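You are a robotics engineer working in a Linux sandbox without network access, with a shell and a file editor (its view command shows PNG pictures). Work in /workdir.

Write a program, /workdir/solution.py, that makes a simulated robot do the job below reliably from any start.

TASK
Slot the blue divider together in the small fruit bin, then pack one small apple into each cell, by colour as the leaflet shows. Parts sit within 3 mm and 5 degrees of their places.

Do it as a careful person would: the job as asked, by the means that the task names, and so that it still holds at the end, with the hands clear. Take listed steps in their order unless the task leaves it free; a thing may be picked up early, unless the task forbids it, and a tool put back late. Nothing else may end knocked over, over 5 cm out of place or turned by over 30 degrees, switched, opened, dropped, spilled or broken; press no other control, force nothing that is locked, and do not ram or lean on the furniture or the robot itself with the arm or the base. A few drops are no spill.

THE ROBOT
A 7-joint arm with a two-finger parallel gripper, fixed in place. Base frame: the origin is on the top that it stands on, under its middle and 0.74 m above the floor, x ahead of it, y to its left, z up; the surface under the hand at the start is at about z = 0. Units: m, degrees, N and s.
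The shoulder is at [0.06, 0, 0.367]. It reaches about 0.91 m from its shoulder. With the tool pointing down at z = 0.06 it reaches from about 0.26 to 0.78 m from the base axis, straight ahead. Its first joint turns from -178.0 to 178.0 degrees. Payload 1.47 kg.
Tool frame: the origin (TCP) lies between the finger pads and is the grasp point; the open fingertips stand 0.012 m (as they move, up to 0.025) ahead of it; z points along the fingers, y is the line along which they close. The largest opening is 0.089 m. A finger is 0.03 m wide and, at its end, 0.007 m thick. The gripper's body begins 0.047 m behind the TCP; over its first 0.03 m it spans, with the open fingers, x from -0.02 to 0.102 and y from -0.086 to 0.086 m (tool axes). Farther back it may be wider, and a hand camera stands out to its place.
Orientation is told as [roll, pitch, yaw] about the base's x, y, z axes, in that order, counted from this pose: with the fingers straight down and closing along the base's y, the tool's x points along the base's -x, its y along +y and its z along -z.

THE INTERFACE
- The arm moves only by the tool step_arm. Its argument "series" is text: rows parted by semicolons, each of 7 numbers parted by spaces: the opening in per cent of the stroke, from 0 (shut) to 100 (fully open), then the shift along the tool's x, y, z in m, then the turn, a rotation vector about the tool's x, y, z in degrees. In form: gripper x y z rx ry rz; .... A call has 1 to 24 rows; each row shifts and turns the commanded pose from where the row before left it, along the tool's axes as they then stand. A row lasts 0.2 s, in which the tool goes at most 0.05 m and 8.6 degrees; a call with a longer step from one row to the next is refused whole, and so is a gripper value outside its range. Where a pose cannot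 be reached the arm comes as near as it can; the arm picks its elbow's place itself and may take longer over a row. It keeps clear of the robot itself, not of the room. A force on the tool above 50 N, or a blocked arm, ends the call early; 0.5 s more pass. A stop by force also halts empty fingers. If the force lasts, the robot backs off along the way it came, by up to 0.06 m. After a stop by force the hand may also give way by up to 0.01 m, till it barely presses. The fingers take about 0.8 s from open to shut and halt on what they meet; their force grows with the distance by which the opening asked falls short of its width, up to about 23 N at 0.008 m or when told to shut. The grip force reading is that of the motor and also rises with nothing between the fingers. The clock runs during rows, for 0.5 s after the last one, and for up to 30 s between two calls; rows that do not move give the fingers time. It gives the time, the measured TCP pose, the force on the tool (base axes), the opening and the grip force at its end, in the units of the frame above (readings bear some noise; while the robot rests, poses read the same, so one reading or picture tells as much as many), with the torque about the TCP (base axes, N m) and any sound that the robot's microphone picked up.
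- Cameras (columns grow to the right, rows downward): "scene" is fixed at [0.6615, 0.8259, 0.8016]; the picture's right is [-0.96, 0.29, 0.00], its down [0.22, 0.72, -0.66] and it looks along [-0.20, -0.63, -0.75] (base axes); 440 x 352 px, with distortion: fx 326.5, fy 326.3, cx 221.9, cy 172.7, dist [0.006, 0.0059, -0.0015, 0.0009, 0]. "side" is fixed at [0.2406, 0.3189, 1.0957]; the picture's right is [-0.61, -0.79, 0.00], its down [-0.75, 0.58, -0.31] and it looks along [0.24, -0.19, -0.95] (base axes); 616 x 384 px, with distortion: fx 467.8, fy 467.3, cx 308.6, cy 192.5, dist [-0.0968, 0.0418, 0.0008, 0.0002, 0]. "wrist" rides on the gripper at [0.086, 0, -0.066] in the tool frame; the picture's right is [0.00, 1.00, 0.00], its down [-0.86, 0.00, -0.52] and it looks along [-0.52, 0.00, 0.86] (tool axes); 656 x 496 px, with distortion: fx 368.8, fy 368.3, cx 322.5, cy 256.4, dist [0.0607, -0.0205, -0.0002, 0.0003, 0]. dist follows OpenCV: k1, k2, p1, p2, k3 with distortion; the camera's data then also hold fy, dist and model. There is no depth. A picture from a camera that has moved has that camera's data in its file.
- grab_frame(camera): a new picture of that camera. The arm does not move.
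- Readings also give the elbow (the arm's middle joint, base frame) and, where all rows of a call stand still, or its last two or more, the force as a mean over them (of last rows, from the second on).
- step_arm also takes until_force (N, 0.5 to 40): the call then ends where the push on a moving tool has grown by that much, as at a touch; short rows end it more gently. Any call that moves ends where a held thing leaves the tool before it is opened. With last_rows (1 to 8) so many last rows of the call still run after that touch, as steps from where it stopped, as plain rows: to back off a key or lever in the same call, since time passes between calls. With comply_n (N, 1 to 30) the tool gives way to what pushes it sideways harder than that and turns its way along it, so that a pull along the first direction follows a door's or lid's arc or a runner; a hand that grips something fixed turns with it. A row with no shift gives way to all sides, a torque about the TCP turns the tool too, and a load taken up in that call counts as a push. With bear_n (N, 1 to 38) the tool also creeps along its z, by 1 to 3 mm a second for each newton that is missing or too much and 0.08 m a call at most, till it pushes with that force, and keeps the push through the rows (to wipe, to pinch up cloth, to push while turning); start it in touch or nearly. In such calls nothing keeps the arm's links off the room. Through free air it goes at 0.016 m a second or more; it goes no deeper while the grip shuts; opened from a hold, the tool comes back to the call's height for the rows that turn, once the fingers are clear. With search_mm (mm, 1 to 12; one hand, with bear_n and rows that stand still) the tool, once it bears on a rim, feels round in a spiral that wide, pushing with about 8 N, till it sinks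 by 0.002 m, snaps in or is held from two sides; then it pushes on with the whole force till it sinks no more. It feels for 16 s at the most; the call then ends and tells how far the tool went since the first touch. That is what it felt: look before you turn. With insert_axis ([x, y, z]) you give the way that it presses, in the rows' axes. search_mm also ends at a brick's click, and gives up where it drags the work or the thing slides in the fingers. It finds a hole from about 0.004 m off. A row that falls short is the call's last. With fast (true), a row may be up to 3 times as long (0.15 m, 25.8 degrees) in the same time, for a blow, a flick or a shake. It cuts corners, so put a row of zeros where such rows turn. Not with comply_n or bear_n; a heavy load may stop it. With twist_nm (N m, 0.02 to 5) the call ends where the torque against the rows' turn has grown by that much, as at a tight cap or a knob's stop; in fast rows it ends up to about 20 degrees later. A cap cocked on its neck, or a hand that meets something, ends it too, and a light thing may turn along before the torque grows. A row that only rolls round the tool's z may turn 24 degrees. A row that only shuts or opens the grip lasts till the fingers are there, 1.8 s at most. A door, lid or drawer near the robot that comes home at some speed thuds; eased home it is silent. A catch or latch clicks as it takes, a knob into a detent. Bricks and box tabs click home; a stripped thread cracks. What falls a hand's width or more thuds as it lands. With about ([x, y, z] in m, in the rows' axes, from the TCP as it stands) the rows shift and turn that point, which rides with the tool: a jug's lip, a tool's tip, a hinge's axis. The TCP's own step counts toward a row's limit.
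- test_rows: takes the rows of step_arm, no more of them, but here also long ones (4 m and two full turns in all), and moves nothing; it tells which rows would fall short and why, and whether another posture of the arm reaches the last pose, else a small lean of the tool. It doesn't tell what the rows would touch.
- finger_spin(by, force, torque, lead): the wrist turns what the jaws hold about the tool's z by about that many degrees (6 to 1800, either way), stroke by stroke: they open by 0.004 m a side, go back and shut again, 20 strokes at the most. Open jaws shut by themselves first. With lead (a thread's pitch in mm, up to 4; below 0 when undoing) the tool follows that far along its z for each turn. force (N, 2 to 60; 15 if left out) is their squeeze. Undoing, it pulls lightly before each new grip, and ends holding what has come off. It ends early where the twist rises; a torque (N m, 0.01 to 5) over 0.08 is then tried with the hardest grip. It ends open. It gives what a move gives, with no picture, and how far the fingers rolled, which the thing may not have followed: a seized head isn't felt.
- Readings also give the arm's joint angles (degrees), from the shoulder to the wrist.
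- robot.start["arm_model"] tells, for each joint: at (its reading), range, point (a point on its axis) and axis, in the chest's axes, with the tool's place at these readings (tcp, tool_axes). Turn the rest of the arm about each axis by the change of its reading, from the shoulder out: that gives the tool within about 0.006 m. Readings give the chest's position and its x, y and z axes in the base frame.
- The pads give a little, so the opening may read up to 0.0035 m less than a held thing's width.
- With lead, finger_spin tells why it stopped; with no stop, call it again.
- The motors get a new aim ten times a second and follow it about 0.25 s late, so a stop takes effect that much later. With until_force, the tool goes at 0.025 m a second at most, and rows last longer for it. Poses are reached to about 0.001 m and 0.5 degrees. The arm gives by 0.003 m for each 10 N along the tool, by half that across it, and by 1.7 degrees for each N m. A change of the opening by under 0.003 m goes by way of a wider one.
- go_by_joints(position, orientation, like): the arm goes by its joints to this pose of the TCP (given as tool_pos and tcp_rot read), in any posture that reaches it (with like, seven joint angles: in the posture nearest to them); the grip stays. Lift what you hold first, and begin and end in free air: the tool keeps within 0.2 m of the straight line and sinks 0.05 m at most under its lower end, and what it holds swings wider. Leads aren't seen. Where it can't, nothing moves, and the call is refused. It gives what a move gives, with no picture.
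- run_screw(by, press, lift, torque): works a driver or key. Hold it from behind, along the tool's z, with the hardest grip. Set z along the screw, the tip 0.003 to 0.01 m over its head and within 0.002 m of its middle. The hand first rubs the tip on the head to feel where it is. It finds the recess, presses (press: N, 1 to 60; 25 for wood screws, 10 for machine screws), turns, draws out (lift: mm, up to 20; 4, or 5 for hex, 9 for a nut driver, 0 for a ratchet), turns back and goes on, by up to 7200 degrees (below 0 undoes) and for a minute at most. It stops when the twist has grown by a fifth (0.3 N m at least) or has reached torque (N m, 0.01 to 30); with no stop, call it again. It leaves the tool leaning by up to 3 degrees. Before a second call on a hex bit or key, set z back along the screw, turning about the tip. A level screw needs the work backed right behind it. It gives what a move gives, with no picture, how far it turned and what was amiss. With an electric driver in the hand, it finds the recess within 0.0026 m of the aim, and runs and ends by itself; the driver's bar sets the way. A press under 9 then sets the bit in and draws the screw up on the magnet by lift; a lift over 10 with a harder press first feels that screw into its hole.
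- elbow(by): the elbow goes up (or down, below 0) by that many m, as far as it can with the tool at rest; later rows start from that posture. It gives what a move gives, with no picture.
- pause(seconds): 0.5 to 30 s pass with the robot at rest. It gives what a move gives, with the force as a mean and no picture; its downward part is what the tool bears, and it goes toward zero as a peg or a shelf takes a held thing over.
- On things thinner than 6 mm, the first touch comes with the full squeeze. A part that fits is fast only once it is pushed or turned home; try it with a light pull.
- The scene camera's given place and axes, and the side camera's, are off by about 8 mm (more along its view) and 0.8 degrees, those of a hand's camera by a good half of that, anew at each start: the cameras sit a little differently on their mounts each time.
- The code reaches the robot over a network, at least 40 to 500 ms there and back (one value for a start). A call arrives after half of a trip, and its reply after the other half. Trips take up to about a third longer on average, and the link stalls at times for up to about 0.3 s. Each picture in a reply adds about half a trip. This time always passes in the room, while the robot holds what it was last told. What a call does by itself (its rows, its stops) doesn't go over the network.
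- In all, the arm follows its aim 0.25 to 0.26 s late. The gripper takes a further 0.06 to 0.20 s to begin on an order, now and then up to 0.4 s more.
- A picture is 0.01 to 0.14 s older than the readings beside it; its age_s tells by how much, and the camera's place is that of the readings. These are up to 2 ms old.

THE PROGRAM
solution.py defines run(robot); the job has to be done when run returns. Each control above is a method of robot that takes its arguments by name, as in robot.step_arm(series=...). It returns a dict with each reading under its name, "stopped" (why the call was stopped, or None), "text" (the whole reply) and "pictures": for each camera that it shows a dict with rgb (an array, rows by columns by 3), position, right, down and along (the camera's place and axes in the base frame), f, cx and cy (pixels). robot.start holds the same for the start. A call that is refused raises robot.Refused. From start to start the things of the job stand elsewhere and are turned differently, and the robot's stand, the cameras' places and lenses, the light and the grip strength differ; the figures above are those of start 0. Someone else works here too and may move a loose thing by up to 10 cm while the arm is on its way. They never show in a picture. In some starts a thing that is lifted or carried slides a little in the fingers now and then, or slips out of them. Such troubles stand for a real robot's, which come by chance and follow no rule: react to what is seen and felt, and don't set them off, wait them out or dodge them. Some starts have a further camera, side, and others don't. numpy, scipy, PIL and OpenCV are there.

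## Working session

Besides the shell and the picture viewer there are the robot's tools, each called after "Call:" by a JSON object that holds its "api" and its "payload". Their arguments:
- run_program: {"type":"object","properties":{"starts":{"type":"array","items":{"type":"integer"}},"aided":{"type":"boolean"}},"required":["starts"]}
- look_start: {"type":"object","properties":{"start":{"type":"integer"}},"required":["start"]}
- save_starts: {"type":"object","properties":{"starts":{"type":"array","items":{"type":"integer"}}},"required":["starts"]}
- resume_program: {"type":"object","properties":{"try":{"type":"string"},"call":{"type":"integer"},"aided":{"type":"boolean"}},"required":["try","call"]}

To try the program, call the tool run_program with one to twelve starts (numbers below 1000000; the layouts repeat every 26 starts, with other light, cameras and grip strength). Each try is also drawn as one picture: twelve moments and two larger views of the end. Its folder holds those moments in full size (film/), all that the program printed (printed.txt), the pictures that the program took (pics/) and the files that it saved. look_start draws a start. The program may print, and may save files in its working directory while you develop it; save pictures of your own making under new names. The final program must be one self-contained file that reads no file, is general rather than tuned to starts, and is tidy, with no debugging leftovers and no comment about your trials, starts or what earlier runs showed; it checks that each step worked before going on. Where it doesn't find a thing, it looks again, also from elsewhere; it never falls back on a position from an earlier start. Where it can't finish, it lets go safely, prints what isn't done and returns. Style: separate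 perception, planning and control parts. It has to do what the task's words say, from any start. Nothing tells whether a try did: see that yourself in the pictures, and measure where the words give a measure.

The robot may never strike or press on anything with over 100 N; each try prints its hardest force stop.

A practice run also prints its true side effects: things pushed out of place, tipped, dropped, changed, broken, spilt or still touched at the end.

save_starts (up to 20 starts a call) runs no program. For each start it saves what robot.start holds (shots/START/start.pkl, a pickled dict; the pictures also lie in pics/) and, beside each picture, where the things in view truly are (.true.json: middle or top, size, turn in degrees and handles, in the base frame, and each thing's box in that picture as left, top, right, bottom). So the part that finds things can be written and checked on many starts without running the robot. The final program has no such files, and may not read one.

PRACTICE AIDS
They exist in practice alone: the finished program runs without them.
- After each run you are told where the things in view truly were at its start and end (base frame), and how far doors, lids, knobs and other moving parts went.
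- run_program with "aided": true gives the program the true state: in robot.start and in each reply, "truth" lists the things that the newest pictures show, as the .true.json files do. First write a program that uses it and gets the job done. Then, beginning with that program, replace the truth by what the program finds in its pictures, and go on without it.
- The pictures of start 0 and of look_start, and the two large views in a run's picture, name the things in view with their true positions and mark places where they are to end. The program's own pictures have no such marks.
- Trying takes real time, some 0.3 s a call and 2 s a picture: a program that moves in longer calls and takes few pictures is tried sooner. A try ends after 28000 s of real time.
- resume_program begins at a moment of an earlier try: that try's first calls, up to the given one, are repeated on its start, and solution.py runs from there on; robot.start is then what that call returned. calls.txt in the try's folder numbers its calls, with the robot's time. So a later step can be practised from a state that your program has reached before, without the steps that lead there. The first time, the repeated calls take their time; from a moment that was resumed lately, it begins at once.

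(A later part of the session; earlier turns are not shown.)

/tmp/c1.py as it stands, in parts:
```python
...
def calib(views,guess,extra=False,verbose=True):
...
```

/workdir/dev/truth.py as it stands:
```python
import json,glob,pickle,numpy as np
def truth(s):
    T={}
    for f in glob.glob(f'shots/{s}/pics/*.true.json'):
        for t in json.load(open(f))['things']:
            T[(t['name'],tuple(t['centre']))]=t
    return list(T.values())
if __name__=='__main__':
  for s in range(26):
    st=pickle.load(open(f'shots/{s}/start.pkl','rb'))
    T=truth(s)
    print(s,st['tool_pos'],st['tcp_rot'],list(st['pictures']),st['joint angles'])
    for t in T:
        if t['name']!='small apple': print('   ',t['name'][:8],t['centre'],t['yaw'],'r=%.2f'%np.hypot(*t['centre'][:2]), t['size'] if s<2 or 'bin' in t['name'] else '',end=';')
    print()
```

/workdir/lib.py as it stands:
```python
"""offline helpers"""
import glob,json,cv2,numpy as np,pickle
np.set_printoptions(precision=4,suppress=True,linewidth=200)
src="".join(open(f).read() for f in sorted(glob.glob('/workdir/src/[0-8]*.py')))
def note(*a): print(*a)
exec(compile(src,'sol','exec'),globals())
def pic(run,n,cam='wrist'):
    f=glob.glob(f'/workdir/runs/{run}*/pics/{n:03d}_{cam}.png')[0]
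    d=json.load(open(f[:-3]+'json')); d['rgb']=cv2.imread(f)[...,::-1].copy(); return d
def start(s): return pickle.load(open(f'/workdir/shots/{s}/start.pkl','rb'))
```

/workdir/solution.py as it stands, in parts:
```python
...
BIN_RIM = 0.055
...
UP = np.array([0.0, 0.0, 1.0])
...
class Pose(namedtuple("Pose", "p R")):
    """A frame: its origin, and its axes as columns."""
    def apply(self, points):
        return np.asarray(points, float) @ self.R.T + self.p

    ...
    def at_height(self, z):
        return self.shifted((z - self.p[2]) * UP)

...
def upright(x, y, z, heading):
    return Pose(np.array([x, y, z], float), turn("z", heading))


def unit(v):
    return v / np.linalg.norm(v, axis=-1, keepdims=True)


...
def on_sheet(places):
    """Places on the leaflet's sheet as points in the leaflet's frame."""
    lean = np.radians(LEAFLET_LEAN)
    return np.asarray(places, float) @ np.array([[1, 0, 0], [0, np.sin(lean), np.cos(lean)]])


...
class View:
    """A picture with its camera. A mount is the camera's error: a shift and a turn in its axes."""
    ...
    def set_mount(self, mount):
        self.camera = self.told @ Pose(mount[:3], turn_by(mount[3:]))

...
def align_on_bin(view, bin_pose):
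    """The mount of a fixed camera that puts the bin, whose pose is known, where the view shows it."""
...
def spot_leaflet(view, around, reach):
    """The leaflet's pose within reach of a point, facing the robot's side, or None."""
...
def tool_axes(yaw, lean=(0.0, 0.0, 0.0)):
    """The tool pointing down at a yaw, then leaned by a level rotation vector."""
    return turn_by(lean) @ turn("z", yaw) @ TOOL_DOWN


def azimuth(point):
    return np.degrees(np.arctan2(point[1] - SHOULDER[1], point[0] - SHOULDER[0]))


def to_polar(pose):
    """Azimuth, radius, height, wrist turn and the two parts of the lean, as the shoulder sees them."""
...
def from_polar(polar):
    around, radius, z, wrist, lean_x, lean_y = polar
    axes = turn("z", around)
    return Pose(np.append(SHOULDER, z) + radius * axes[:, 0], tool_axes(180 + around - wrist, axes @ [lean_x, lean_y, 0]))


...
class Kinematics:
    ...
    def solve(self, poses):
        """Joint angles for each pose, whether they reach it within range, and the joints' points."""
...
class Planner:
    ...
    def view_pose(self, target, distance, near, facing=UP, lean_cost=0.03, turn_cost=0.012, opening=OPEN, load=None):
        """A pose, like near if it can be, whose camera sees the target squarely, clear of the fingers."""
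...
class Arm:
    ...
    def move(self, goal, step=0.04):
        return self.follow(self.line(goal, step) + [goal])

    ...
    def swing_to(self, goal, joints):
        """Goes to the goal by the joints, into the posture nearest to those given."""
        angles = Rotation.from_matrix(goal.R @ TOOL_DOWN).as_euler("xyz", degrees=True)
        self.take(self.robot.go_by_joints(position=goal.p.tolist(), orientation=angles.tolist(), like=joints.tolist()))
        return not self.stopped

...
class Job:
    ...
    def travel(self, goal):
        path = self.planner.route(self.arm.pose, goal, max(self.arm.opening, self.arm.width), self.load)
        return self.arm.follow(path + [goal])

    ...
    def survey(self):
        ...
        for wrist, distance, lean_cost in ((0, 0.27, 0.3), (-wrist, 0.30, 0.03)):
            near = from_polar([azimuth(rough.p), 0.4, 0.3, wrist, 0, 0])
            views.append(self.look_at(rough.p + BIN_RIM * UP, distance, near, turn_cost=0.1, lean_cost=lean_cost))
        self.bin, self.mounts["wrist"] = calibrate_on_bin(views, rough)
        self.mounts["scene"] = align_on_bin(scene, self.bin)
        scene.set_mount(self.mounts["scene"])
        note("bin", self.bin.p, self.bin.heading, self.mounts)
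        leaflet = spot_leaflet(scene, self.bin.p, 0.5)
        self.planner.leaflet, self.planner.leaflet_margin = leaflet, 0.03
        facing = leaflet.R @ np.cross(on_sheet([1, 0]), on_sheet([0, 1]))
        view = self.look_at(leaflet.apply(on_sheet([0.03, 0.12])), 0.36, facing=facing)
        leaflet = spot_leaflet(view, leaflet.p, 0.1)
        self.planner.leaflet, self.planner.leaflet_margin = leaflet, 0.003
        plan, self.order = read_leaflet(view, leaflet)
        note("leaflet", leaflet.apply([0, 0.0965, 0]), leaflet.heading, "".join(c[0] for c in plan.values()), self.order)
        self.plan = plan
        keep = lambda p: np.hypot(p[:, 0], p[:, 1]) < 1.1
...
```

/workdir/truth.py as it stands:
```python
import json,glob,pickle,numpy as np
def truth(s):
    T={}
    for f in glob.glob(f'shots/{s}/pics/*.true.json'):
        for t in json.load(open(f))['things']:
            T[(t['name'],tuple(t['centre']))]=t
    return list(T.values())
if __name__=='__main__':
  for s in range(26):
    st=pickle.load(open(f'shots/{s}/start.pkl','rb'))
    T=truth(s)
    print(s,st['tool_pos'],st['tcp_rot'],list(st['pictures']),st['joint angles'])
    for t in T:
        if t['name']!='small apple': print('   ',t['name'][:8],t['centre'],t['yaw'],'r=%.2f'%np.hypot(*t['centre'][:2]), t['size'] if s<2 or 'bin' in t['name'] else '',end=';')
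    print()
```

View /tmp/m.png

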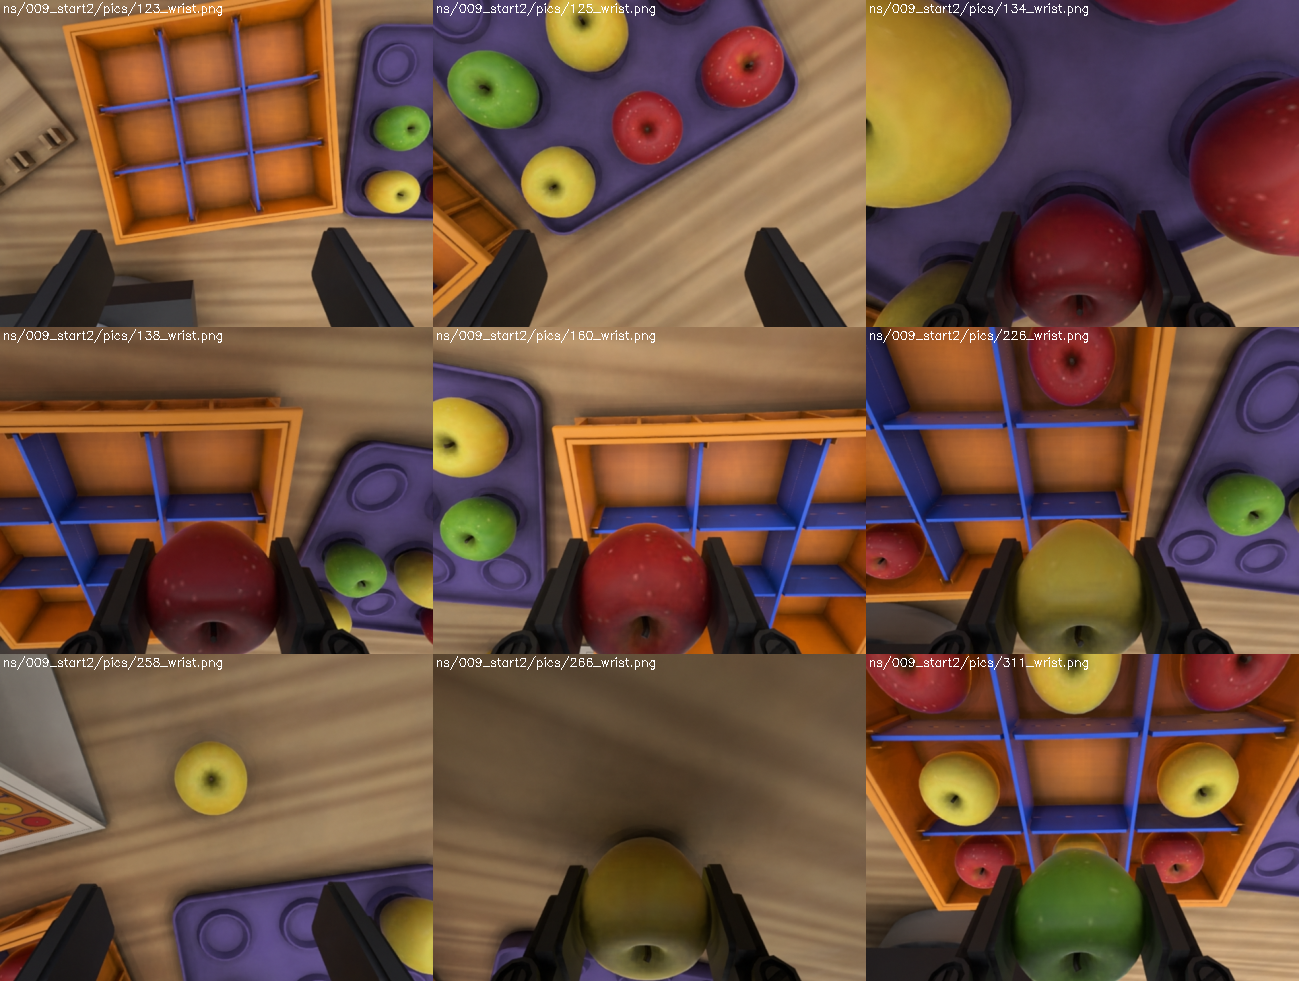

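```bash
cd /workdir && cat > dev/e4.py <<'EOF'

def run(robot):
    import pickle
    job = Job(robot); self = job
    L = []
    def keep(tag):
        r = robot.grab_frame(camera="wrist")
        L.append((tag, r["pictures"]["wrist"], r.get("truth"), {k: r[k] for k in ("tool_pos", "tcp_rot", "time")}))
        return View(r["pictures"]["wrist"])
    def go(target, distance, near=None, **w):
        self.travel(self.planner.view_pose(target, distance, near or self.arm.pose, **w))
    try:
        T = {t["name"]: t for t in robot.start["truth"]}
        lf = T["packing leaflet"]
        b = T["small fruit bin"]; bp = np.array([*b["centre"][:2], 0.0])
        best = min((upright(*lf["centre"][:2], 0, lf["yaw"] + h) for h in (0, 90, 180, 270)), key=lambda p: p.R[:, 1] @ unit(bp - p.p))
        leaflet = best @ upright(0, -0.0965, 0, 0)
        self.planner.leaflet, self.planner.leaflet_margin = leaflet, 0.02
        self.arm.move(self.arm.pose.at_height(0.36))
        first = Pose(bp + 0.36 * UP, tool_axes(azimuth(bp) + 90 * np.sign(to_polar(self.arm.pose)[3]) * -1 + 180))
        self.arm.swing_to(first, self.planner.kinematics.solve([first])[0][0])
        sg = np.sign(to_polar(self.arm.pose)[3])
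        for k, (wrist, distance, aside, lean_cost) in enumerate(((90, .36, 0, .03), (90, .33, .12, .03), (90, .33, -.12, .03), (90, .2, 0, .3),
                                                   (0, .33, .12, .03), (0, .33, -.12, .03), (0, .2, 0, .3), (0, .2, 0, .03), (-90, .2, 0, .3),
                                                   (-90, .33, .12, .03), (-90, .33, -.12, .03), (-90, .4, 0, .03))):
            near = from_polar([azimuth(bp), 0.4, 0.3, sg * wrist, 0, 0])
            go(bp + BIN_RIM * UP + aside * near.R[:, 1], distance, near, turn_cost=0.1, lean_cost=lean_cost)
            keep("bin")
            if k % 4 == 1:
                robot.pause(seconds=1.5); keep("again")
        facing = leaflet.R @ np.cross(on_sheet([1, 0]), on_sheet([0, 1]))
        go(leaflet.apply(on_sheet([0.0, 0.14])), 0.38, facing=facing); keep("leaflet")
        go(leaflet.apply(on_sheet([0.1, 0.12])), 0.25, facing=facing); keep("leaflet")
        tray = np.array(T["apple tray"]["centre"])
        go(tray, 0.33); keep("tray")
        for t in [t for t in robot.start["truth"] if t["name"] == "small apple"][:3]:
            go(np.array(t["centre"]), 0.17); keep("apple")
    finally:
        pickle.dump(L, open("log.pkl", "wb"))
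EOF
cat src/[0-8]*.py dev/e4.py > solution.py
```

```text
(no output)
```

Call:
{"api": "run_program", "payload": {"starts": [2,27,32,41,59,63], "aided": true}}

```text
start 2: the program crashed; ended at 9 s after 4 calls; force stops 0; side effects: none; picture: runs/010_start2/film.png
truly, at the start (base frame, m): small fruit bin middle [0.325, -0.169, 0.028], turned 95.0 degrees; long divider strip middle [0.312, 0.222, 0.03], turned 31.0 degrees; short divider strip middle [0.339, 0.175, 0.03], turned 31.0 degrees; long divider strip middle [0.367, 0.129, 0.03], turned 31.0 degrees; short divider strip middle [0.394, 0.082, 0.03], turned 31.0 degrees; small apple middle [0.223, -0.392, 0.03], turned 84.0 degrees; small apple middle [0.216, -0.472, 0.029], turned 151.0 degrees; small apple middle [0.208, -0.55, 0.029], turned -142.0 degrees; small apple middle [0.303, -0.399, 0.029], turned -75.0 degrees; small apple middle [0.295, -0.479, 0.03], turned -8.0 degrees; small apple middle [0.286, -0.559, 0.029], turned 59.0 degrees; small apple middle [0.529, -0.433, 0.026], turned -27.0 degrees; small apple middle [0.375, -0.488, 0.029], turned -167.0 degrees; small apple middle [0.366, -0.567, 0.03], turned -100.0 degrees; packing leaflet middle [0.61, -0.123, 0.133], turned -90.0 degrees; strip rack middle [0.353, 0.152, 0.012], turned -59.0 degrees
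truly, at the end (base frame, m): small fruit bin middle [0.325, -0.169, 0.028], turned 95.0 degrees; long divider strip middle [0.312, 0.222, 0.03], turned 31.0 degrees; short divider strip middle [0.339, 0.175, 0.03], turned 31.0 degrees; long divider strip middle [0.367, 0.129, 0.03], turned 31.0 degrees; short divider strip middle [0.394, 0.082, 0.03], turned 31.0 degrees; small apple middle [0.223, -0.392, 0.03], turned 84.0 degrees; small apple middle [0.216, -0.472, 0.029], turned 151.0 degrees; small apple middle [0.208, -0.55, 0.029], turned -142.0 degrees; small apple middle [0.303, -0.399, 0.029], turned -75.0 degrees; small apple middle [0.295, -0.479, 0.03], turned -8.0 degrees; small apple middle [0.286, -0.559, 0.029], turned 59.0 degrees; small apple middle [0.529, -0.433, 0.026], turned -27.0 degrees; small apple middle [0.375, -0.488, 0.029], turned -167.0 degrees; small apple middle [0.366, -0.567, 0.03], turned -100.0 degrees; packing leaflet middle [0.61, -0.123, 0.133], turned -90.0 degrees; strip rack middle [0.353, 0.152, 0.012], turned -59.0 degrees
Traceback (most recent call last):
  File "solution.py", line 1161, in run
    keep("bin")
    ~~~~^^^^^^^
  File "solution.py", line 1141, in keep
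    L.append((tag, r["pictures"]["wrist"], r.get("truth"), {k: r[k] for k in ("tool_pos", "tcp_rot", "time")}))
                                                               ~^^^
KeyError: 'tool_pos'

start 27: the program crashed; ended at 0 s after 0 calls; force stops 0; side effects: none; picture: runs/010_start27/film.png
truly, at the start (base frame, m): small fruit bin middle [0.416, -0.265, 0.028], turned -22.0 degrees; long divider strip middle [0.821, -0.338, 0.03], turned -74.0 degrees; short divider strip middle [0.769, -0.353, 0.03], turned -74.0 degrees; long divider strip middle [0.717, -0.368, 0.03], turned -74.0 degrees; short divider strip middle [0.665, -0.383, 0.03], turned -74.0 degrees; small apple middle [0.117, -0.292, 0.03], turned 3.0 degrees; small apple middle [0.037, -0.298, 0.029], turned 70.0 degrees; small apple middle [-0.041, -0.303, 0.029], turned 137.0 degrees; small apple middle [0.123, -0.372, 0.029], turned -156.0 degrees; small apple middle [0.043, -0.376, 0.03], turned -89.0 degrees; small apple middle [-0.038, -0.381, 0.029], turned -22.0 degrees; small apple middle [0.127, -0.452, 0.03], turned 45.0 degrees; small apple middle [0.047, -0.458, 0.029], turned 112.0 degrees; small apple middle [-0.032, -0.462, 0.03], turned 179.0 degrees
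truly, at the end (base frame, m): small fruit bin middle [0.416, -0.265, 0.028], turned -22.0 degrees; long divider strip middle [0.821, -0.338, 0.03], turned -74.0 degrees; short divider strip middle [0.769, -0.353, 0.03], turned -74.0 degrees; long divider strip middle [0.717, -0.368, 0.03], turned -74.0 degrees; short divider strip middle [0.665, -0.383, 0.03], turned -74.0 degrees; small apple middle [0.117, -0.292, 0.03], turned 3.0 degrees; small apple middle [0.037, -0.298, 0.029], turned 70.0 degrees; small apple middle [-0.041, -0.303, 0.029], turned 137.0 degrees; small apple middle [0.123, -0.372, 0.029], turned -156.0 degrees; small apple middle [0.043, -0.376, 0.03], turned -89.0 degrees; small apple middle [-0.038, -0.381, 0.029], turned -22.0 degrees; small apple middle [0.127, -0.452, 0.03], turned 45.0 degrees; small apple middle [0.047, -0.458, 0.029], turned 112.0 degrees; small apple middle [-0.032, -0.462, 0.03], turned 179.0 degrees
Traceback (most recent call last):
  File "solution.py", line 1147, in run
    lf = T["packing leaflet"]
         ~^^^^^^^^^^^^^^^^^^^
KeyError: 'packing leaflet'

start 32: the program crashed; ended at 0 s after 0 calls; force stops 0; side effects: none; picture: runs/010_start32/film.png
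truly, at the start (base frame, m): small fruit bin middle [0.304, -0.15, 0.028], turned -95.0 degrees; long divider strip middle [0.303, 0.253, 0.03], turned -17.0 degrees; short divider strip middle [0.287, 0.202, 0.03], turned -17.0 degrees; long divider strip middle [0.271, 0.15, 0.03], turned -17.0 degrees; short divider strip middle [0.256, 0.098, 0.03], turned -17.0 degrees; small apple middle [0.235, -0.385, 0.03], turned 90.0 degrees; small apple middle [0.236, -0.466, 0.029], turned 157.0 degrees; small apple middle [0.236, -0.545, 0.029], turned -136.0 degrees; small apple middle [0.315, -0.384, 0.029], turned -69.0 degrees; small apple middle [0.315, -0.465, 0.03], turned -2.0 degrees; small apple middle [0.18, -0.643, 0.025], turned -119.0 degrees; small apple middle [0.395, -0.385, 0.03], turned 132.0 degrees; small apple middle [0.396, -0.465, 0.029], turned -161.0 degrees; small apple middle [0.396, -0.544, 0.03], turned -94.0 degrees; apple tray middle [0.315, -0.465, 0.007], turned -90.0 degrees
truly, at the end (base frame, m): small fruit bin middle [0.304, -0.15, 0.028], turned -95.0 degrees; long divider strip middle [0.303, 0.253, 0.03], turned -17.0 degrees; short divider strip middle [0.287, 0.202, 0.03], turned -17.0 degrees; long divider strip middle [0.271, 0.15, 0.03], turned -17.0 degrees; short divider strip middle [0.256, 0.098, 0.03], turned -17.0 degrees; small apple middle [0.235, -0.385, 0.03], turned 90.0 degrees; small apple middle [0.236, -0.466, 0.029], turned 157.0 degrees; small apple middle [0.236, -0.545, 0.029], turned -136.0 degrees; small apple middle [0.315, -0.384, 0.029], turned -69.0 degrees; small apple middle [0.315, -0.465, 0.03], turned -2.0 degrees; small apple middle [0.18, -0.643, 0.025], turned -119.0 degrees;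 small apple middle [0.395, -0.385, 0.03], turned 132.0 degrees; small apple middle [0.396, -0.465, 0.029], turned -161.0 degrees; small apple middle [0.396, -0.544, 0.03], turned -94.0 degrees; apple tray middle [0.315, -0.465, 0.007], turned -90.0 degrees
Traceback (most recent call last):
  File "solution.py", line 1147, in run
    lf = T["packing leaflet"]
         ~^^^^^^^^^^^^^^^^^^^
KeyError: 'packing leaflet'

start 41: the program crashed; ended at 6 s after 4 calls; force stops 0; side effects: none; picture: runs/010_start41/film.png
truly, at the start (base frame, m): small fruit bin middle [0.584, 0.12, 0.028], turned -135.0 degrees; long divider strip middle [0.798, 0.409, 0.03], turned -36.0 degrees; short divider strip middle [0.767, 0.365, 0.03], turned -36.0 degrees; long divider strip middle [0.735, 0.321, 0.03], turned -36.0 degrees; short divider strip middle [0.704, 0.277, 0.03], turned -36.0 degrees; small apple middle [0.312, 0.054, 0.03], turned 54.0 degrees; small apple middle [0.265, -0.012, 0.029], turned 121.0 degrees; small apple middle [0.219, -0.076, 0.029], turned -172.0 degrees; small apple middle [0.377, 0.008, 0.029], turned -105.0 degrees; small apple middle [0.33, -0.057, 0.03], turned -38.0 degrees; small apple middle [0.282, -0.123, 0.029], turned 29.0 degrees; small apple middle [0.441, -0.041, 0.03], turned 96.0 degrees; small apple middle [0.395, -0.106, 0.029], turned 163.0 degrees; small apple middle [0.348, -0.169, 0.03], turned -130.0 degrees; apple tray middle [0.33, -0.058, 0.007], turned -126.0 degrees; packing leaflet middle [0.821, -0.049, 0.133], turned -136.0 degrees
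truly, at the end (base frame, m): small fruit bin middle [0.584, 0.12, 0.028], turned -135.0 degrees; long divider strip middle [0.798, 0.409, 0.03], turned -36.0 degrees; short divider strip middle [0.767, 0.365, 0.03], turned -36.0 degrees; long divider strip middle [0.735, 0.321, 0.03], turned -36.0 degrees; short divider strip middle [0.704, 0.277, 0.03], turned -36.0 degrees; small apple middle [0.312, 0.054, 0.03], turned 54.0 degrees; small apple middle [0.265, -0.012, 0.029], turned 121.0 degrees; small apple middle [0.219, -0.076, 0.029], turned -172.0 degrees; small apple middle [0.377, 0.008, 0.029], turned -105.0 degrees; small apple middle [0.33, -0.057, 0.03], turned -38.0 degrees; small apple middle [0.282, -0.123, 0.029], turned 29.0 degrees; small apple middle [0.441, -0.041, 0.03], turned 96.0 degrees; small apple middle [0.395, -0.106, 0.029], turned 163.0 degrees; small apple middle [0.348, -0.169, 0.03], turned -130.0 degrees; packing leaflet middle [0.821, -0.049, 0.133], turned -136.0 degrees; apple tray middle [0.33, -0.058, 0.007], turned -126.0 degrees
Traceback (most recent call last):
  File "solution.py", line 1161, in run
    keep("bin")
    ~~~~^^^^^^^
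  File "solution.py", line 1141, in keep
    L.append((tag, r["pictures"]["wrist"], r.get("truth"), {k: r[k] for k in ("tool_pos", "tcp_rot", "time")}))
                                                               ~^^^
KeyError: 'tool_pos'

start 59: the program crashed; ended at 6 s after 4 calls; force stops 0; side effects: none; picture: runs/010_start59/film.png
truly, at the start (base frame, m): small fruit bin middle [0.362, 0.278, 0.028], turned -178.0 degrees; long divider strip middle [-0.027, 0.355, 0.03], turned 63.0 degrees; short divider strip middle [0.021, 0.33, 0.03], turned 63.0 degrees; long divider strip middle [0.069, 0.306, 0.03], turned 63.0 degrees; short divider strip middle [0.117, 0.281, 0.03], turned 63.0 degrees; small apple middle [0.581, 0.186, 0.03], turned -179.0 degrees; small apple middle [0.661, 0.188, 0.029], turned -112.0 degrees; small apple middle [0.74, 0.19, 0.029], turned -45.0 degrees; small apple middle [0.579, 0.267, 0.029], turned 22.0 degrees; small apple middle [0.659, 0.267, 0.03], turned 89.0 degrees; small apple middle [0.74, 0.268, 0.029], turned 156.0 degrees; small apple middle [0.579, 0.347, 0.03], turned -137.0 degrees; small apple middle [0.659, 0.349, 0.029], turned -70.0 degrees; small apple middle [0.738, 0.349, 0.03], turned -3.0 degrees; apple tray middle [0.66, 0.268, 0.007], turned 1.0 degrees; packing leaflet middle [0.365, 0.607, 0.133], turned -1.0 degrees
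truly, at the end (base frame, m): small fruit bin middle [0.362, 0.278, 0.028], turned -178.0 degrees; long divider strip middle [-0.027, 0.355, 0.03], turned 63.0 degrees; short divider strip middle [0.021, 0.33, 0.03], turned 63.0 degrees; long divider strip middle [0.069, 0.306, 0.03], turned 63.0 degrees; short divider strip middle [0.117, 0.281, 0.03], turned 63.0 degrees; small apple middle [0.581, 0.186, 0.03], turned -179.0 degrees; small apple middle [0.661, 0.188, 0.029], turned -112.0 degrees; small apple middle [0.74, 0.19, 0.029], turned -45.0 degrees; small apple middle [0.579, 0.267, 0.029], turned 22.0 degrees; small apple middle [0.659, 0.267, 0.03], turned 89.0 degrees; small apple middle [0.74, 0.268, 0.029], turned 156.0 degrees; small apple middle [0.579, 0.347, 0.03], turned -137.0 degrees; small apple middle [0.659, 0.349, 0.029], turned -70.0 degrees; small apple middle [0.738, 0.349, 0.03], turned -3.0 degrees; apple tray middle [0.66, 0.268, 0.007], turned 1.0 degrees; packing leaflet middle [0.365, 0.607, 0.133], turned -1.0 degrees
Traceback (most recent call last):
  File "solution.py", line 1161, in run
    keep("bin")
    ~~~~^^^^^^^
  File "solution.py", line 1141, in keep
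    L.append((tag, r["pictures"]["wrist"], r.get("truth"), {k: r[k] for k in ("tool_pos", "tcp_rot", "time")}))
                                                               ~^^^
KeyError: 'tool_pos'

start 63: the program crashed; ended at 0 s after 0 calls; force stops 0; side effects: none; picture: runs/010_start63/film.png
truly, at the start (base frame, m): small fruit bin middle [0.357, 0.285, 0.028], turned 6.0 degrees; long divider strip middle [-0.042, 0.303, 0.03], turned 86.0 degrees; short divider strip middle [0.012, 0.3, 0.03], turned 86.0 degrees; long divider strip middle [0.066, 0.296, 0.03], turned 86.0 degrees; short divider strip middle [0.12, 0.293, 0.03], turned 86.0 degrees; small apple middle [0.591, 0.137, 0.03], turned -175.0 degrees; small apple middle [0.671, 0.145, 0.029], turned -108.0 degrees; small apple middle [0.75, 0.151, 0.029], turned -41.0 degrees; small apple middle [0.584, 0.217, 0.029], turned 26.0 degrees; small apple middle [0.664, 0.223, 0.03], turned 93.0 degrees; small apple middle [0.744, 0.229, 0.029], turned 160.0 degrees; small apple middle [0.578, 0.297, 0.03], turned -133.0 degrees; small apple middle [0.658, 0.305, 0.029], turned -66.0 degrees; small apple middle [0.737, 0.31, 0.03], turned 1.0 degrees
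truly, at the end (base frame, m): small fruit bin middle [0.357, 0.285, 0.028], turned 6.0 degrees; long divider strip middle [-0.042, 0.303, 0.03], turned 86.0 degrees; short divider strip middle [0.012, 0.3, 0.03], turned 86.0 degrees; long divider strip middle [0.066, 0.296, 0.03], turned 86.0 degrees; short divider strip middle [0.12, 0.293, 0.03], turned 86.0 degrees; small apple middle [0.591, 0.137, 0.03], turned -175.0 degrees; small apple middle [0.671, 0.145, 0.029], turned -108.0 degrees; small apple middle [0.75, 0.151, 0.029], turned -41.0 degrees; small apple middle [0.584, 0.217, 0.029], turned 26.0 degrees; small apple middle [0.664, 0.223, 0.03], turned 93.0 degrees; small apple middle [0.744, 0.229, 0.029], turned 160.0 degrees; small apple middle [0.578, 0.297, 0.03], turned -133.0 degrees; small apple middle [0.658, 0.305, 0.029], turned -66.0 degrees; small apple middle [0.737, 0.31, 0.03], turned 1.0 degrees
Traceback (most recent call last):
  File "solution.py", line 1147, in run
    lf = T["packing leaflet"]
         ~^^^^^^^^^^^^^^^^^^^
KeyError: 'packing leaflet'
```

```bash
cd /workdir; ls runs
```

```text
003_start2
004_start2
005_start0
006_start0
007_start0
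007_start26
007_start52
009_start2
010_start2
010_start27
010_start32
010_start41
010_start59
010_start63
```

```bash
cd /workdir && python3 - <<'EOF'
s=open('dev/e4.py').read()
s=s.replace('{k: r[k] for k in ("tool_pos", "tcp_rot", "time")}','tuple(self.arm.pose)')
a=s.index('        lf = T['); b=s.index('        self.planner.leaflet, self')
s=s[:a]+'''        b = T["small fruit bin"]; bp = np.array([*b["centre"][:2], 0.0])
        scene = View(robot.start["pictures"]["scene"])
        scene.set_mount(align_on_bin(scene, upright(*bp, b["yaw"])))
        leaflet = spot_leaflet(scene, bp, 0.45)
'''+s[b:]
s=s.replace('tray = np.array(T["apple tray"]["centre"])','tray = np.mean([t["centre"] for t in robot.start["truth"] if t["name"] == "small apple"], axis=0)')
s=s.replace('leaflet, 0.02','leaflet, 0.03')
open('dev/e4.py','w').write(s)
EOF
cat src/[0-8]*.py dev/e4.py > solution.py; cat > /tmp/mock.py <<'EOF'
import sys; sys.path.insert(0,'/workdir')
import pickle,numpy as np,runpy,os
from scipy.spatial.transform import Rotation as R
from truth import truth
class Mock:
    class Refused(Exception): pass
    def __init__(s,n):
        s.start=pickle.load(open(f'/workdir/shots/{n}/start.pkl','rb')); s.start['truth']=truth(n)
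        s.p=np.array(s.start['tool_pos']); s.R=R.from_euler('xyz',s.start['tcp_rot'],degrees=True).as_matrix()@np.diag([-1,1,-1.]); s.n=0
    def rep(s):
        s.n+=1
        return dict(tool_pos=s.p.tolist(),tcp_rot=R.from_matrix(s.R@np.diag([-1,1,-1.])).as_euler('xyz',degrees=True).tolist(),gripper_width=0.089,ft_force=[0,0,0],torque=[0,0,0],stopped=None,text='',time=s.n)
    def step_arm(s,series,**k):
        for row in series.split(';'):
            v=np.array(row.split(),float); assert np.linalg.norm(v[1:4])<=0.05 and np.linalg.norm(v[4:])<=8.6,v
            s.p=s.p+s.R@v[1:4]; s.R=s.R@R.from_rotvec(v[4:],degrees=True).as_matrix()
        return s.rep()
    def go_by_joints(s,position,orientation,like):
        s.p=np.array(position); s.R=R.from_euler('xyz',orientation,degrees=True).as_matrix()@np.diag([-1,1,-1.]); return s.rep()
    def pause(s,seconds): return s.rep()
    def grab_frame(s,camera): return dict(pictures={camera:s.start['pictures'][camera]})
if __name__=='__main__':
    for n in sys.argv[1:]:
        os.chdir('/workdir'); m=Mock(int(n)); os.chdir('/tmp')
        runpy.run_path('/workdir/solution.py')['run'](m); print(n,'ok',m.n)
EOF
cp /tmp/mock.py dev/mock.py; time python3 dev/mock.py 1 15 7
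```

```text
1 ok 23
15 ok 24
7 ok 23
real	0m24.108s
user	0m24.366s
sys	0m0.132s
```

Call:
{"api": "run_program", "payload": {"starts": [2,27,41,59], "aided": true}}

```text
start 2: the program ran to its end; ended at 71 s after 45 calls; force stops 0; side effects: none; picture: runs/011_start2/film.png
truly, at the start (base frame, m): small fruit bin middle [0.325, -0.169, 0.028], turned 95.0 degrees; long divider strip middle [0.312, 0.222, 0.03], turned 31.0 degrees; short divider strip middle [0.339, 0.175, 0.03], turned 31.0 degrees; long divider strip middle [0.367, 0.129, 0.03], turned 31.0 degrees; short divider strip middle [0.394, 0.082, 0.03], turned 31.0 degrees; small apple middle [0.223, -0.392, 0.03], turned 84.0 degrees; small apple middle [0.216, -0.472, 0.029], turned 151.0 degrees; small apple middle [0.208, -0.55, 0.029], turned -142.0 degrees; small apple middle [0.303, -0.399, 0.029], turned -75.0 degrees; small apple middle [0.295, -0.479, 0.03], turned -8.0 degrees; small apple middle [0.286, -0.559, 0.029], turned 59.0 degrees; small apple middle [0.529, -0.433, 0.026], turned -27.0 degrees; small apple middle [0.375, -0.488, 0.029], turned -167.0 degrees; small apple middle [0.366, -0.567, 0.03], turned -100.0 degrees; packing leaflet middle [0.61, -0.123, 0.133], turned -90.0 degrees; strip rack middle [0.353, 0.152, 0.012], turned -59.0 degrees
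truly, at the end (base frame, m): small fruit bin middle [0.325, -0.169, 0.028], turned 95.0 degrees; long divider strip middle [0.312, 0.222, 0.03], turned 31.0 degrees; short divider strip middle [0.339, 0.175, 0.03], turned 31.0 degrees; long divider strip middle [0.367, 0.129, 0.03], turned 31.0 degrees; short divider strip middle [0.394, 0.082, 0.03], turned 31.0 degrees; small apple middle [0.223, -0.392, 0.03], turned 84.0 degrees; small apple middle [0.216, -0.472, 0.029], turned 151.0 degrees; small apple middle [0.208, -0.55, 0.029], turned -142.0 degrees; small apple middle [0.303, -0.399, 0.029], turned -75.0 degrees; small apple middle [0.295, -0.479, 0.03], turned -8.0 degrees; small apple middle [0.286, -0.559, 0.029], turned 59.0 degrees; small apple middle [0.529, -0.433, 0.026], turned -27.0 degrees; small apple middle [0.375, -0.488, 0.029], turned -167.0 degrees; small apple middle [0.366, -0.567, 0.03], turned -100.0 degrees; apple tray middle [0.295, -0.479, 0.007], turned -96.0 degrees

start 27: the program ran to its end; ended at 60 s after 44 calls; force stops 0; side effects: none; picture: runs/011_start27/film.png
truly, at the start (base frame, m): small fruit bin middle [0.416, -0.265, 0.028], turned -22.0 degrees; long divider strip middle [0.821, -0.338, 0.03], turned -74.0 degrees; short divider strip middle [0.769, -0.353, 0.03], turned -74.0 degrees; long divider strip middle [0.717, -0.368, 0.03], turned -74.0 degrees; short divider strip middle [0.665, -0.383, 0.03], turned -74.0 degrees; small apple middle [0.117, -0.292, 0.03], turned 3.0 degrees; small apple middle [0.037, -0.298, 0.029], turned 70.0 degrees; small apple middle [-0.041, -0.303, 0.029], turned 137.0 degrees; small apple middle [0.123, -0.372, 0.029], turned -156.0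 degrees; small apple middle [0.043, -0.376, 0.03], turned -89.0 degrees; small apple middle [-0.038, -0.381, 0.029], turned -22.0 degrees; small apple middle [0.127, -0.452, 0.03], turned 45.0 degrees; small apple middle [0.047, -0.458, 0.029], turned 112.0 degrees; small apple middle [-0.032, -0.462, 0.03], turned 179.0 degrees
truly, at the end (base frame, m): small fruit bin middle [0.416, -0.265, 0.028], turned -22.0 degrees; long divider strip middle [0.821, -0.338, 0.03], turned -74.0 degrees; short divider strip middle [0.769, -0.353, 0.03], turned -74.0 degrees; long divider strip middle [0.717, -0.368, 0.03], turned -74.0 degrees; short divider strip middle [0.665, -0.383, 0.03], turned -74.0 degrees; small apple middle [0.117, -0.292, 0.03], turned 3.0 degrees; small apple middle [0.037, -0.298, 0.029], turned 70.0 degrees; small apple middle [-0.041, -0.303, 0.029], turned 137.0 degrees; small apple middle [0.123, -0.372, 0.029], turned -156.0 degrees; small apple middle [0.043, -0.376, 0.03], turned -89.0 degrees; small apple middle [-0.038, -0.381, 0.029], turned -22.0 degrees; small apple middle [0.127, -0.452, 0.03], turned 45.0 degrees; small apple middle [0.047, -0.458, 0.029], turned 112.0 degrees; small apple middle [-0.032, -0.462, 0.03], turned 179.0 degrees; apple tray middle [0.043, -0.377, 0.007], turned -177.0 degrees

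start 41: the program ran to its end; ended at 76 s after 45 calls; force stops 0; side effects: none; picture: runs/011_start41/film.png
truly, at the start (base frame, m): small fruit bin middle [0.584, 0.12, 0.028], turned -135.0 degrees; long divider strip middle [0.798, 0.409, 0.03], turned -36.0 degrees; short divider strip middle [0.767, 0.365, 0.03], turned -36.0 degrees; long divider strip middle [0.735, 0.321, 0.03], turned -36.0 degrees; short divider strip middle [0.704, 0.277, 0.03], turned -36.0 degrees; small apple middle [0.312, 0.054, 0.03], turned 54.0 degrees; small apple middle [0.265, -0.012, 0.029], turned 121.0 degrees; small apple middle [0.219, -0.076, 0.029], turned -172.0 degrees; small apple middle [0.377, 0.008, 0.029], turned -105.0 degrees; small apple middle [0.33, -0.057, 0.03], turned -38.0 degrees; small apple middle [0.282, -0.123, 0.029], turned 29.0 degrees; small apple middle [0.441, -0.041, 0.03], turned 96.0 degrees; small apple middle [0.395, -0.106, 0.029], turned 163.0 degrees; small apple middle [0.348, -0.169, 0.03], turned -130.0 degrees; apple tray middle [0.33, -0.058, 0.007], turned -126.0 degrees; packing leaflet middle [0.821, -0.049, 0.133], turned -136.0 degrees
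truly, at the end (base frame, m): small fruit bin middle [0.584, 0.12, 0.028], turned -135.0 degrees; long divider strip middle [0.798, 0.409, 0.03], turned -36.0 degrees; short divider strip middle [0.767, 0.365, 0.03], turned -36.0 degrees; long divider strip middle [0.735, 0.321, 0.03], turned -36.0 degrees; short divider strip middle [0.704, 0.277, 0.03], turned -36.0 degrees; small apple middle [0.312, 0.054, 0.03], turned 54.0 degrees; small apple middle [0.265, -0.012, 0.029], turned 121.0 degrees; small apple middle [0.219, -0.076, 0.029], turned -172.0 degrees; small apple middle [0.377, 0.008, 0.029], turned -105.0 degrees; small apple middle [0.33, -0.057, 0.03], turned -38.0 degrees; small apple middle [0.282, -0.123, 0.029], turned 29.0 degrees; small apple middle [0.441, -0.041, 0.03], turned 96.0 degrees; small apple middle [0.395, -0.106, 0.029], turned 163.0 degrees; small apple middle [0.348, -0.169, 0.03], turned -130.0 degrees; apple tray middle [0.33, -0.058, 0.007], turned -126.0 degrees

start 59: the program ran to its end; ended at 70 s after 44 calls; force stops 0; side effects: none; picture: runs/011_start59/film.png
truly, at the start (base frame, m): small fruit bin middle [0.362, 0.278, 0.028], turned -178.0 degrees; long divider strip middle [-0.027, 0.355, 0.03], turned 63.0 degrees; short divider strip middle [0.021, 0.33, 0.03], turned 63.0 degrees; long divider strip middle [0.069, 0.306, 0.03], turned 63.0 degrees; short divider strip middle [0.117, 0.281, 0.03], turned 63.0 degrees; small apple middle [0.581, 0.186, 0.03], turned -179.0 degrees; small apple middle [0.661, 0.188, 0.029], turned -112.0 degrees; small apple middle [0.74, 0.19, 0.029], turned -45.0 degrees; small apple middle [0.579, 0.267, 0.029], turned 22.0 degrees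; small apple middle [0.659, 0.267, 0.03], turned 89.0 degrees; small apple middle [0.74, 0.268, 0.029], turned 156.0 degrees; small apple middle [0.579, 0.347, 0.03], turned -137.0 degrees; small apple middle [0.659, 0.349, 0.029], turned -70.0 degrees; small apple middle [0.738, 0.349, 0.03], turned -3.0 degrees; apple tray middle [0.66, 0.268, 0.007], turned 1.0 degrees; packing leaflet middle [0.365, 0.607, 0.133], turned -1.0 degrees
truly, at the end (base frame, m): small fruit bin middle [0.362, 0.278, 0.028], turned -178.0 degrees; long divider strip middle [-0.027, 0.355, 0.03], turned 63.0 degrees; short divider strip middle [0.021, 0.33, 0.03], turned 63.0 degrees; long divider strip middle [0.069, 0.306, 0.03], turned 63.0 degrees; short divider strip middle [0.117, 0.281, 0.03], turned 63.0 degrees; small apple middle [0.581, 0.186, 0.03], turned -179.0 degrees; small apple middle [0.661, 0.188, 0.029], turned -112.0 degrees; small apple middle [0.74, 0.19, 0.029], turned -45.0 degrees; small apple middle [0.579, 0.267, 0.029], turned 22.0 degrees; small apple middle [0.659, 0.267, 0.03], turned 89.0 degrees; small apple middle [0.74, 0.268, 0.029], turned 156.0 degrees; small apple middle [0.579, 0.347, 0.03], turned -137.0 degrees; small apple middle [0.659, 0.349, 0.029], turned -70.0 degrees; small apple middle [0.738, 0.349, 0.03], turned -3.0 degrees; apple tray middle [0.66, 0.268, 0.007], turned 1.0 degrees
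```

```bash
cd /workdir; ls runs/011*
```

```text
runs/011_start2:
calls.txt
film
film.png
log.pkl
pics
printed.txt
solution.py

runs/011_start27:
calls.txt
film
film.png
log.pkl
pics
printed.txt
solution.py

runs/011_start41:
calls.txt
film
film.png
log.pkl
pics
printed.txt
solution.py

runs/011_start59:
calls.txt
film
film.png
log.pkl
pics
printed.txt
solution.py
```

```bash
cd /workdir && cat > /tmp/c2.py <<'EOF'
import sys; sys.path.insert(0,'/workdir')
from lib import *
import lib
exec(open('/tmp/c1.py').read().split("g=upright")[0].split("print(sorted")[1].split("\n",1)[1])
for s in (2,27,41,59):
    L=pickle.load(open(f'runs/011_start{s}/log.pkl','rb'))
    b=[t for t in L[0][2] if 'bin' in t['name']][0]
    V=[View(l[1]) for l in L if l[0] in('bin','again')]
    print('start',s, b['centre'],b['yaw'])
    calib(V,upright(*b['centre'][:2],0,b['yaw']),verbose=s in (2,27))
EOF
python3 /tmp/c2.py | cut -c1-230
```

```text
start 2 [0.325, -0.169, 0.028] 95.0
v [ 0.3242 -0.1687 -0.0004 94.6393  0.0012 -0.0024  0.0062 -0.2933 -0.1101  0.4312]
sd [0.     0.     0.0002 0.0209 0.0001 0.0002 0.0002 0.0288 0.0156 0.0148]
[ 0.325  -0.1695  0.4148] [ 0.0836  0.1356 -0.9872]  o-x n33 0.08/0.07 o+x n40 0.28/0.04 o-y n40 0.28/0.05 o+y n36 0.01/0.05 i-x n37 -0.21/0.06 i+x n40 0.13/0.07 i-y n40 0.10/0.08 i+y n39 -0.19/0.04
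[ 0.2233 -0.1028  0.3863] [ 0.0848  0.1363 -0.987 ]  o-x n19 0.42/0.09 o+x n40 -0.13/0.10 o-y n26 0.27/0.49 o+y n33 -0.02/0.07 i-x n26 -0.06/0.05 i+x n40 -0.15/0.13 i-y n31 -0.08/0.09
[ 0.2234 -0.1029  0.3863] [ 0.0843  0.1367 -0.987 ]  o-x n19 0.22/0.10 o+x n40 -0.03/0.09 o-y n26 0.12/0.53 o+y n33 0.03/0.05 i-x n26 -0.26/0.05 i+x n40 -0.07/0.11 i-y n31 -0.21/0.10
[ 0.4301 -0.2347  0.3819] [ 0.0778  0.1313 -0.9883]  o-x n29 0.22/0.08 o+x n28 0.20/0.09 o-y n40 -0.35/0.08 o+y n24 0.84/0.08 i-x n33 -0.01/0.12 i+x n34 -0.19/0.10 i+y n31 0.22/0.05
[ 0.2819 -0.2309  0.2408] [ 0.279   0.4349 -0.8561]  o+x n40 0.32/0.16 o-y n34 0.36/0.09 o+y n18 1.04/0.08 i-x n4 0.48/0.18 i+x n40 -0.17/0.13 i-y n36 -0.09/0.08 i+y n22 -0.01/0.12
[ 0.2609 -0.2706  0.3843] [-0.0936  0.1276 -0.9874]  o-x n40 -0.11/0.11 o+x n28 0.26/0.11 o-y n36 0.60/0.06 o+y n40 -0.01/0.05 i-x n40 -0.04/0.20 i+x n30 -0.07/0.16 i-y n40 0.09/0.10 i+y n40 0.03/0.18
[ 0.3889 -0.0663  0.3858] [-0.1581  0.0273 -0.987 ]  o-x n40 0.09/0.22 o+x n40 0.07/0.09 o-y n40 0.09/0.11 o+y n34 0.14/0.26 i-x n40 -0.29/0.07 i+x n40 0.08/0.25 i-y n39 -0.04/0.54 i+y n34 -0.16/0.09
[ 0.3888 -0.0666  0.3857] [-0.1581  0.0277 -0.987 ]  o-x n40 0.00/0.24 o+x n40 0.15/0.07 o-y n40 0.16/0.10 o+y n34 0.11/0.27 i-x n40 -0.36/0.08 i+x n40 0.22/0.23 i-y n39 0.04/0.55 i+y n34 -0.18/0.09
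[ 0.3883 -0.2101  0.2404] [-0.4389  0.2801 -0.8537]  o-x n7 1.41/0.16 o+x n35 0.00/0.12 o-y n5 -0.03/0.02 o+y n39 0.69/0.13 i-x n19 0.06/0.11 i+x n37 -0.52/0.04 i-y n11 -1.43/0.11 i+y n40 0.16/0.04
[ 0.3575 -0.1876  0.2501] [-0.2876  0.1881 -0.9391]  o-x n8 0.43/0.09 o+x n33 0.08/0.19 o-y n8 0.52/0.07 o+y n38 0.31/0.08 i-x n16 -0.65/0.17 i+x n38 -0.55/0.13 i-y n14 -0.64/0.14 i+y n40 -0.39/0.08
[ 0.3659 -0.1069  0.2399] [-0.2859 -0.4325 -0.8551]  o-x n40 0.02/0.22 o-y n16 0.13/0.08 o+y n34 0.21/0.05 i-x n40 -0.48/0.09 i+x n4 -0.43/0.05 i-y n22 -0.91/0.29 i+y n37 -0.40/0.07
[ 0.4254 -0.23    0.385 ] [-0.0879 -0.1404 -0.9862]  o-x n40 0.19/0.11 o+x n19 0.03/0.10 o-y n33 -0.06/0.05 o+y n26 0.01/0.25 i-x n40 0.12/0.14 i+x n27 -0.57/0.11 i+y n32 -0.41/0.04
[ 0.4253 -0.23    0.3849] [-0.088  -0.1404 -0.9862]  o-x n40 0.05/0.10 o+x n19 0.21/0.11 o-y n33 -0.04/0.05 o+y n26 -0.03/0.25 i-x n40 -0.04/0.16 i+x n27 -0.41/0.09 i+y n32 -0.46/0.04
[ 0.2869 -0.1223  0.3791] [-0.2592 -0.0801 -0.9625]  o-x n23 0.24/0.16 o+x n28 0.09/0.08 o-y n14 0.62/0.02 o+y n40 0.06/0.04 i-x n27 -0.14/0.07 i+x n31 -0.09/0.09 i-y n21 -0.08/0.09 i+y n40 -0.02/0.07
[ 0.3271 -0.1695  0.4533] [-0.096  -0.1314 -0.9867]  o-x n40 0.10/0.18 o+x n38 0.16/0.08 o-y n39 0.06/0.05 o+y n40 0.12/0.05 i-x n40 0.05/0.07 i+x n40 -0.01/0.06 i-y n40 -0.12/0.09 i+y n40 0.08/0.05
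start 27 [0.416, -0.265, 0.028] -22.0
v [  0.4153  -0.2643  -0.0003 -21.8436   0.0003   0.0024   0.0063   0.5237   0.4822  -0.2939]
sd [0.     0.     0.0003 0.0224 0.0001 0.0003 0.0003 0.0372 0.0159 0.0165]
[ 0.4153 -0.2662  0.4153] [ 0.0929  0.1299 -0.9872]  o-x n40 0.18/0.09 o+x n40 0.20/0.11 o-y n40 0.59/0.07 o+y n40 -0.12/0.09 i-x n40 -0.18/0.08 i+x n40 -0.19/0.09 i-y n40 0.16/0.08 i+y n40 -0.37/0.08
[ 0.3208 -0.1931  0.3862] [ 0.0964  0.1254 -0.9874]  o-x n40 0.10/0.08 o+x n25 0.46/0.09 o-y n30 0.51/0.06 o+y n32 0.17/0.19 i+x n31 -0.14/0.09 i-y n38 -0.08/0.07 i+y n33 -0.10/0.11
[ 0.3208 -0.1931  0.3861] [ 0.096   0.1256 -0.9874]  o-x n40 0.10/0.07 o+x n25 0.48/0.09 o-y n30 0.49/0.08 o+y n32 0.24/0.15 i+x n31 -0.12/0.08 i-y n38 -0.11/0.07 i+y n33 -0.06/0.08
[ 0.5106 -0.3373  0.3833] [ 0.0958  0.1255 -0.9875]  o-x n38 0.07/0.11 o+x n40 -0.07/0.08 o-y n34 -0.13/0.06 o+y n40 0.44/0.08 i-x n40 -0.66/0.09 i-y n40 -0.61/0.10 i+y n40 0.03/0.06
[ 0.3708 -0.3245  0.2409] [ 0.3039  0.4184 -0.8559]  o-x n28 0.37/0.10 o+x n20 0.58/0.27 o+y n38 0.35/0.28 i-x n29 -0.82/0.10 i+x n32 -0.41/0.31 i+y n40 -0.39/0.16
[ 0.3427 -0.3625  0.3848] [-0.0923  0.1285 -0.9874]  o-x n40 0.22/0.04 o+x n33 0.26/0.07 o-y n40 -0.20/0.05 o+y n20 0.40/0.09 i-x n39 -0.10/0.07 i+x n37 -0.40/0.06 i+y n24 -0.19/0.09
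[ 0.4869 -0.1683  0.3842] [-0.1506  0.0573 -0.9869]  o-x n28 0.36/0.24 o+x n40 0.12/0.07 o-y n40 0.46/0.08 o+y n40 -0.37/0.09 i-x n28 -0.21/0.11 i+x n40 -0.36/0.07 i-y n40 -0.09/0.08
[ 0.4867 -0.1684  0.3841] [-0.1507  0.0573 -0.9869]  o-x n28 0.32/0.22 o+x n40 0.15/0.07 o-y n40 0.44/0.07 o+y n40 -0.38/0.11 i-x n28 -0.27/0.10 i+x n40 -0.33/0.06 i-y n40 -0.14/0.06
[ 0.4771 -0.3119  0.2381] [-0.4174  0.3084 -0.8548]  o-x n34 0.15/0.05 o-y n28 0.15/0.09 o+y n30 0.93/0.21 i-x n35 -0.43/0.10 i-y n29 -0.99/0.10 i+y n33 -0.01/0.11
[ 0.4475 -0.2883  0.2512] [-0.2789  0.2063 -0.9379]  o-x n33 0.04/0.30 o-y n28 -0.18/0.07 o+y n24 0.75/0.21 i-x n33 -0.78/0.08 i-y n29 -1.19/0.09 i+y n36 -0.34/0.13
[ 0.4615 -0.2038  0.2394] [-0.3098 -0.4151 -0.8554]  o-x n20 0.90/0.11 o+x n28 0.74/0.08 o-y n37 0.43/0.10 i-x n31 -0.11/0.20 i+x n29 -0.47/0.12 i-y n40 -0.13/0.12
[ 0.5115 -0.3381  0.3867] [-0.093  -0.1259 -0.9877]  o-x n24 0.29/0.05 o+x n40 0.03/0.09 o-y n32 0.15/0.21 o+y n29 0.39/0.05 i-x n29 -0.37/0.05 i-y n33 -0.12/0.12 i+y n38 -0.21/0.05
[ 0.5116 -0.3378  0.3866] [-0.0933 -0.1261 -0.9876]  o-x n24 0.34/0.05 o+x n40 -0.04/0.09 o-y n32 0.17/0.23 o+y n29 0.31/0.05 i-x n29 -0.35/0.06 i-y n32 -0.13/0.12 i+y n38 -0.28/0.06
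[ 0.3206 -0.1909  0.3833] [-0.0927 -0.1265 -0.9876]  o-x n40 0.07/0.08 o+x n40 0.20/0.07 o-y n40 0.03/0.31 o+y n35 0.45/0.07 i+x n40 -0.50/0.08 i-y n40 -0.36/0.10 i+y n40 0.15/0.07
[ 0.4161 -0.2652  0.4571] [-0.0984 -0.1243 -0.9874]  o-x n40 -0.01/0.06 o+x n40 0.23/0.08 o-y n40 0.18/0.07 o+y n40 0.01/0.06 i-x n40 -0.38/0.07 i+x n40 -0.10/0.06 i-y n38 -0.04/0.08 i+y n40 -0.27/0.07
start 41 [0.584, 0.12, 0.028] -135.0
v [   0.5832    0.1199    0.0001 -135.3323    0.0067   -0.0044    0.0039    0.0624    0.0999   -0.2244]
sd [0.     0.     0.0002 0.0208 0.0001 0.0002 0.0002 0.0308 0.0159 0.0144]
start 59 [0.362, 0.278, 0.028] -178.0
v [   0.3621    0.2779    0.     -178.4517   -0.0014    0.0024    0.0008    0.0652    0.3445   -0.2267]
sd [0.     0.     0.0003 0.0228 0.0001 0.0003 0.0002 0.033  0.0174 0.0166]
```

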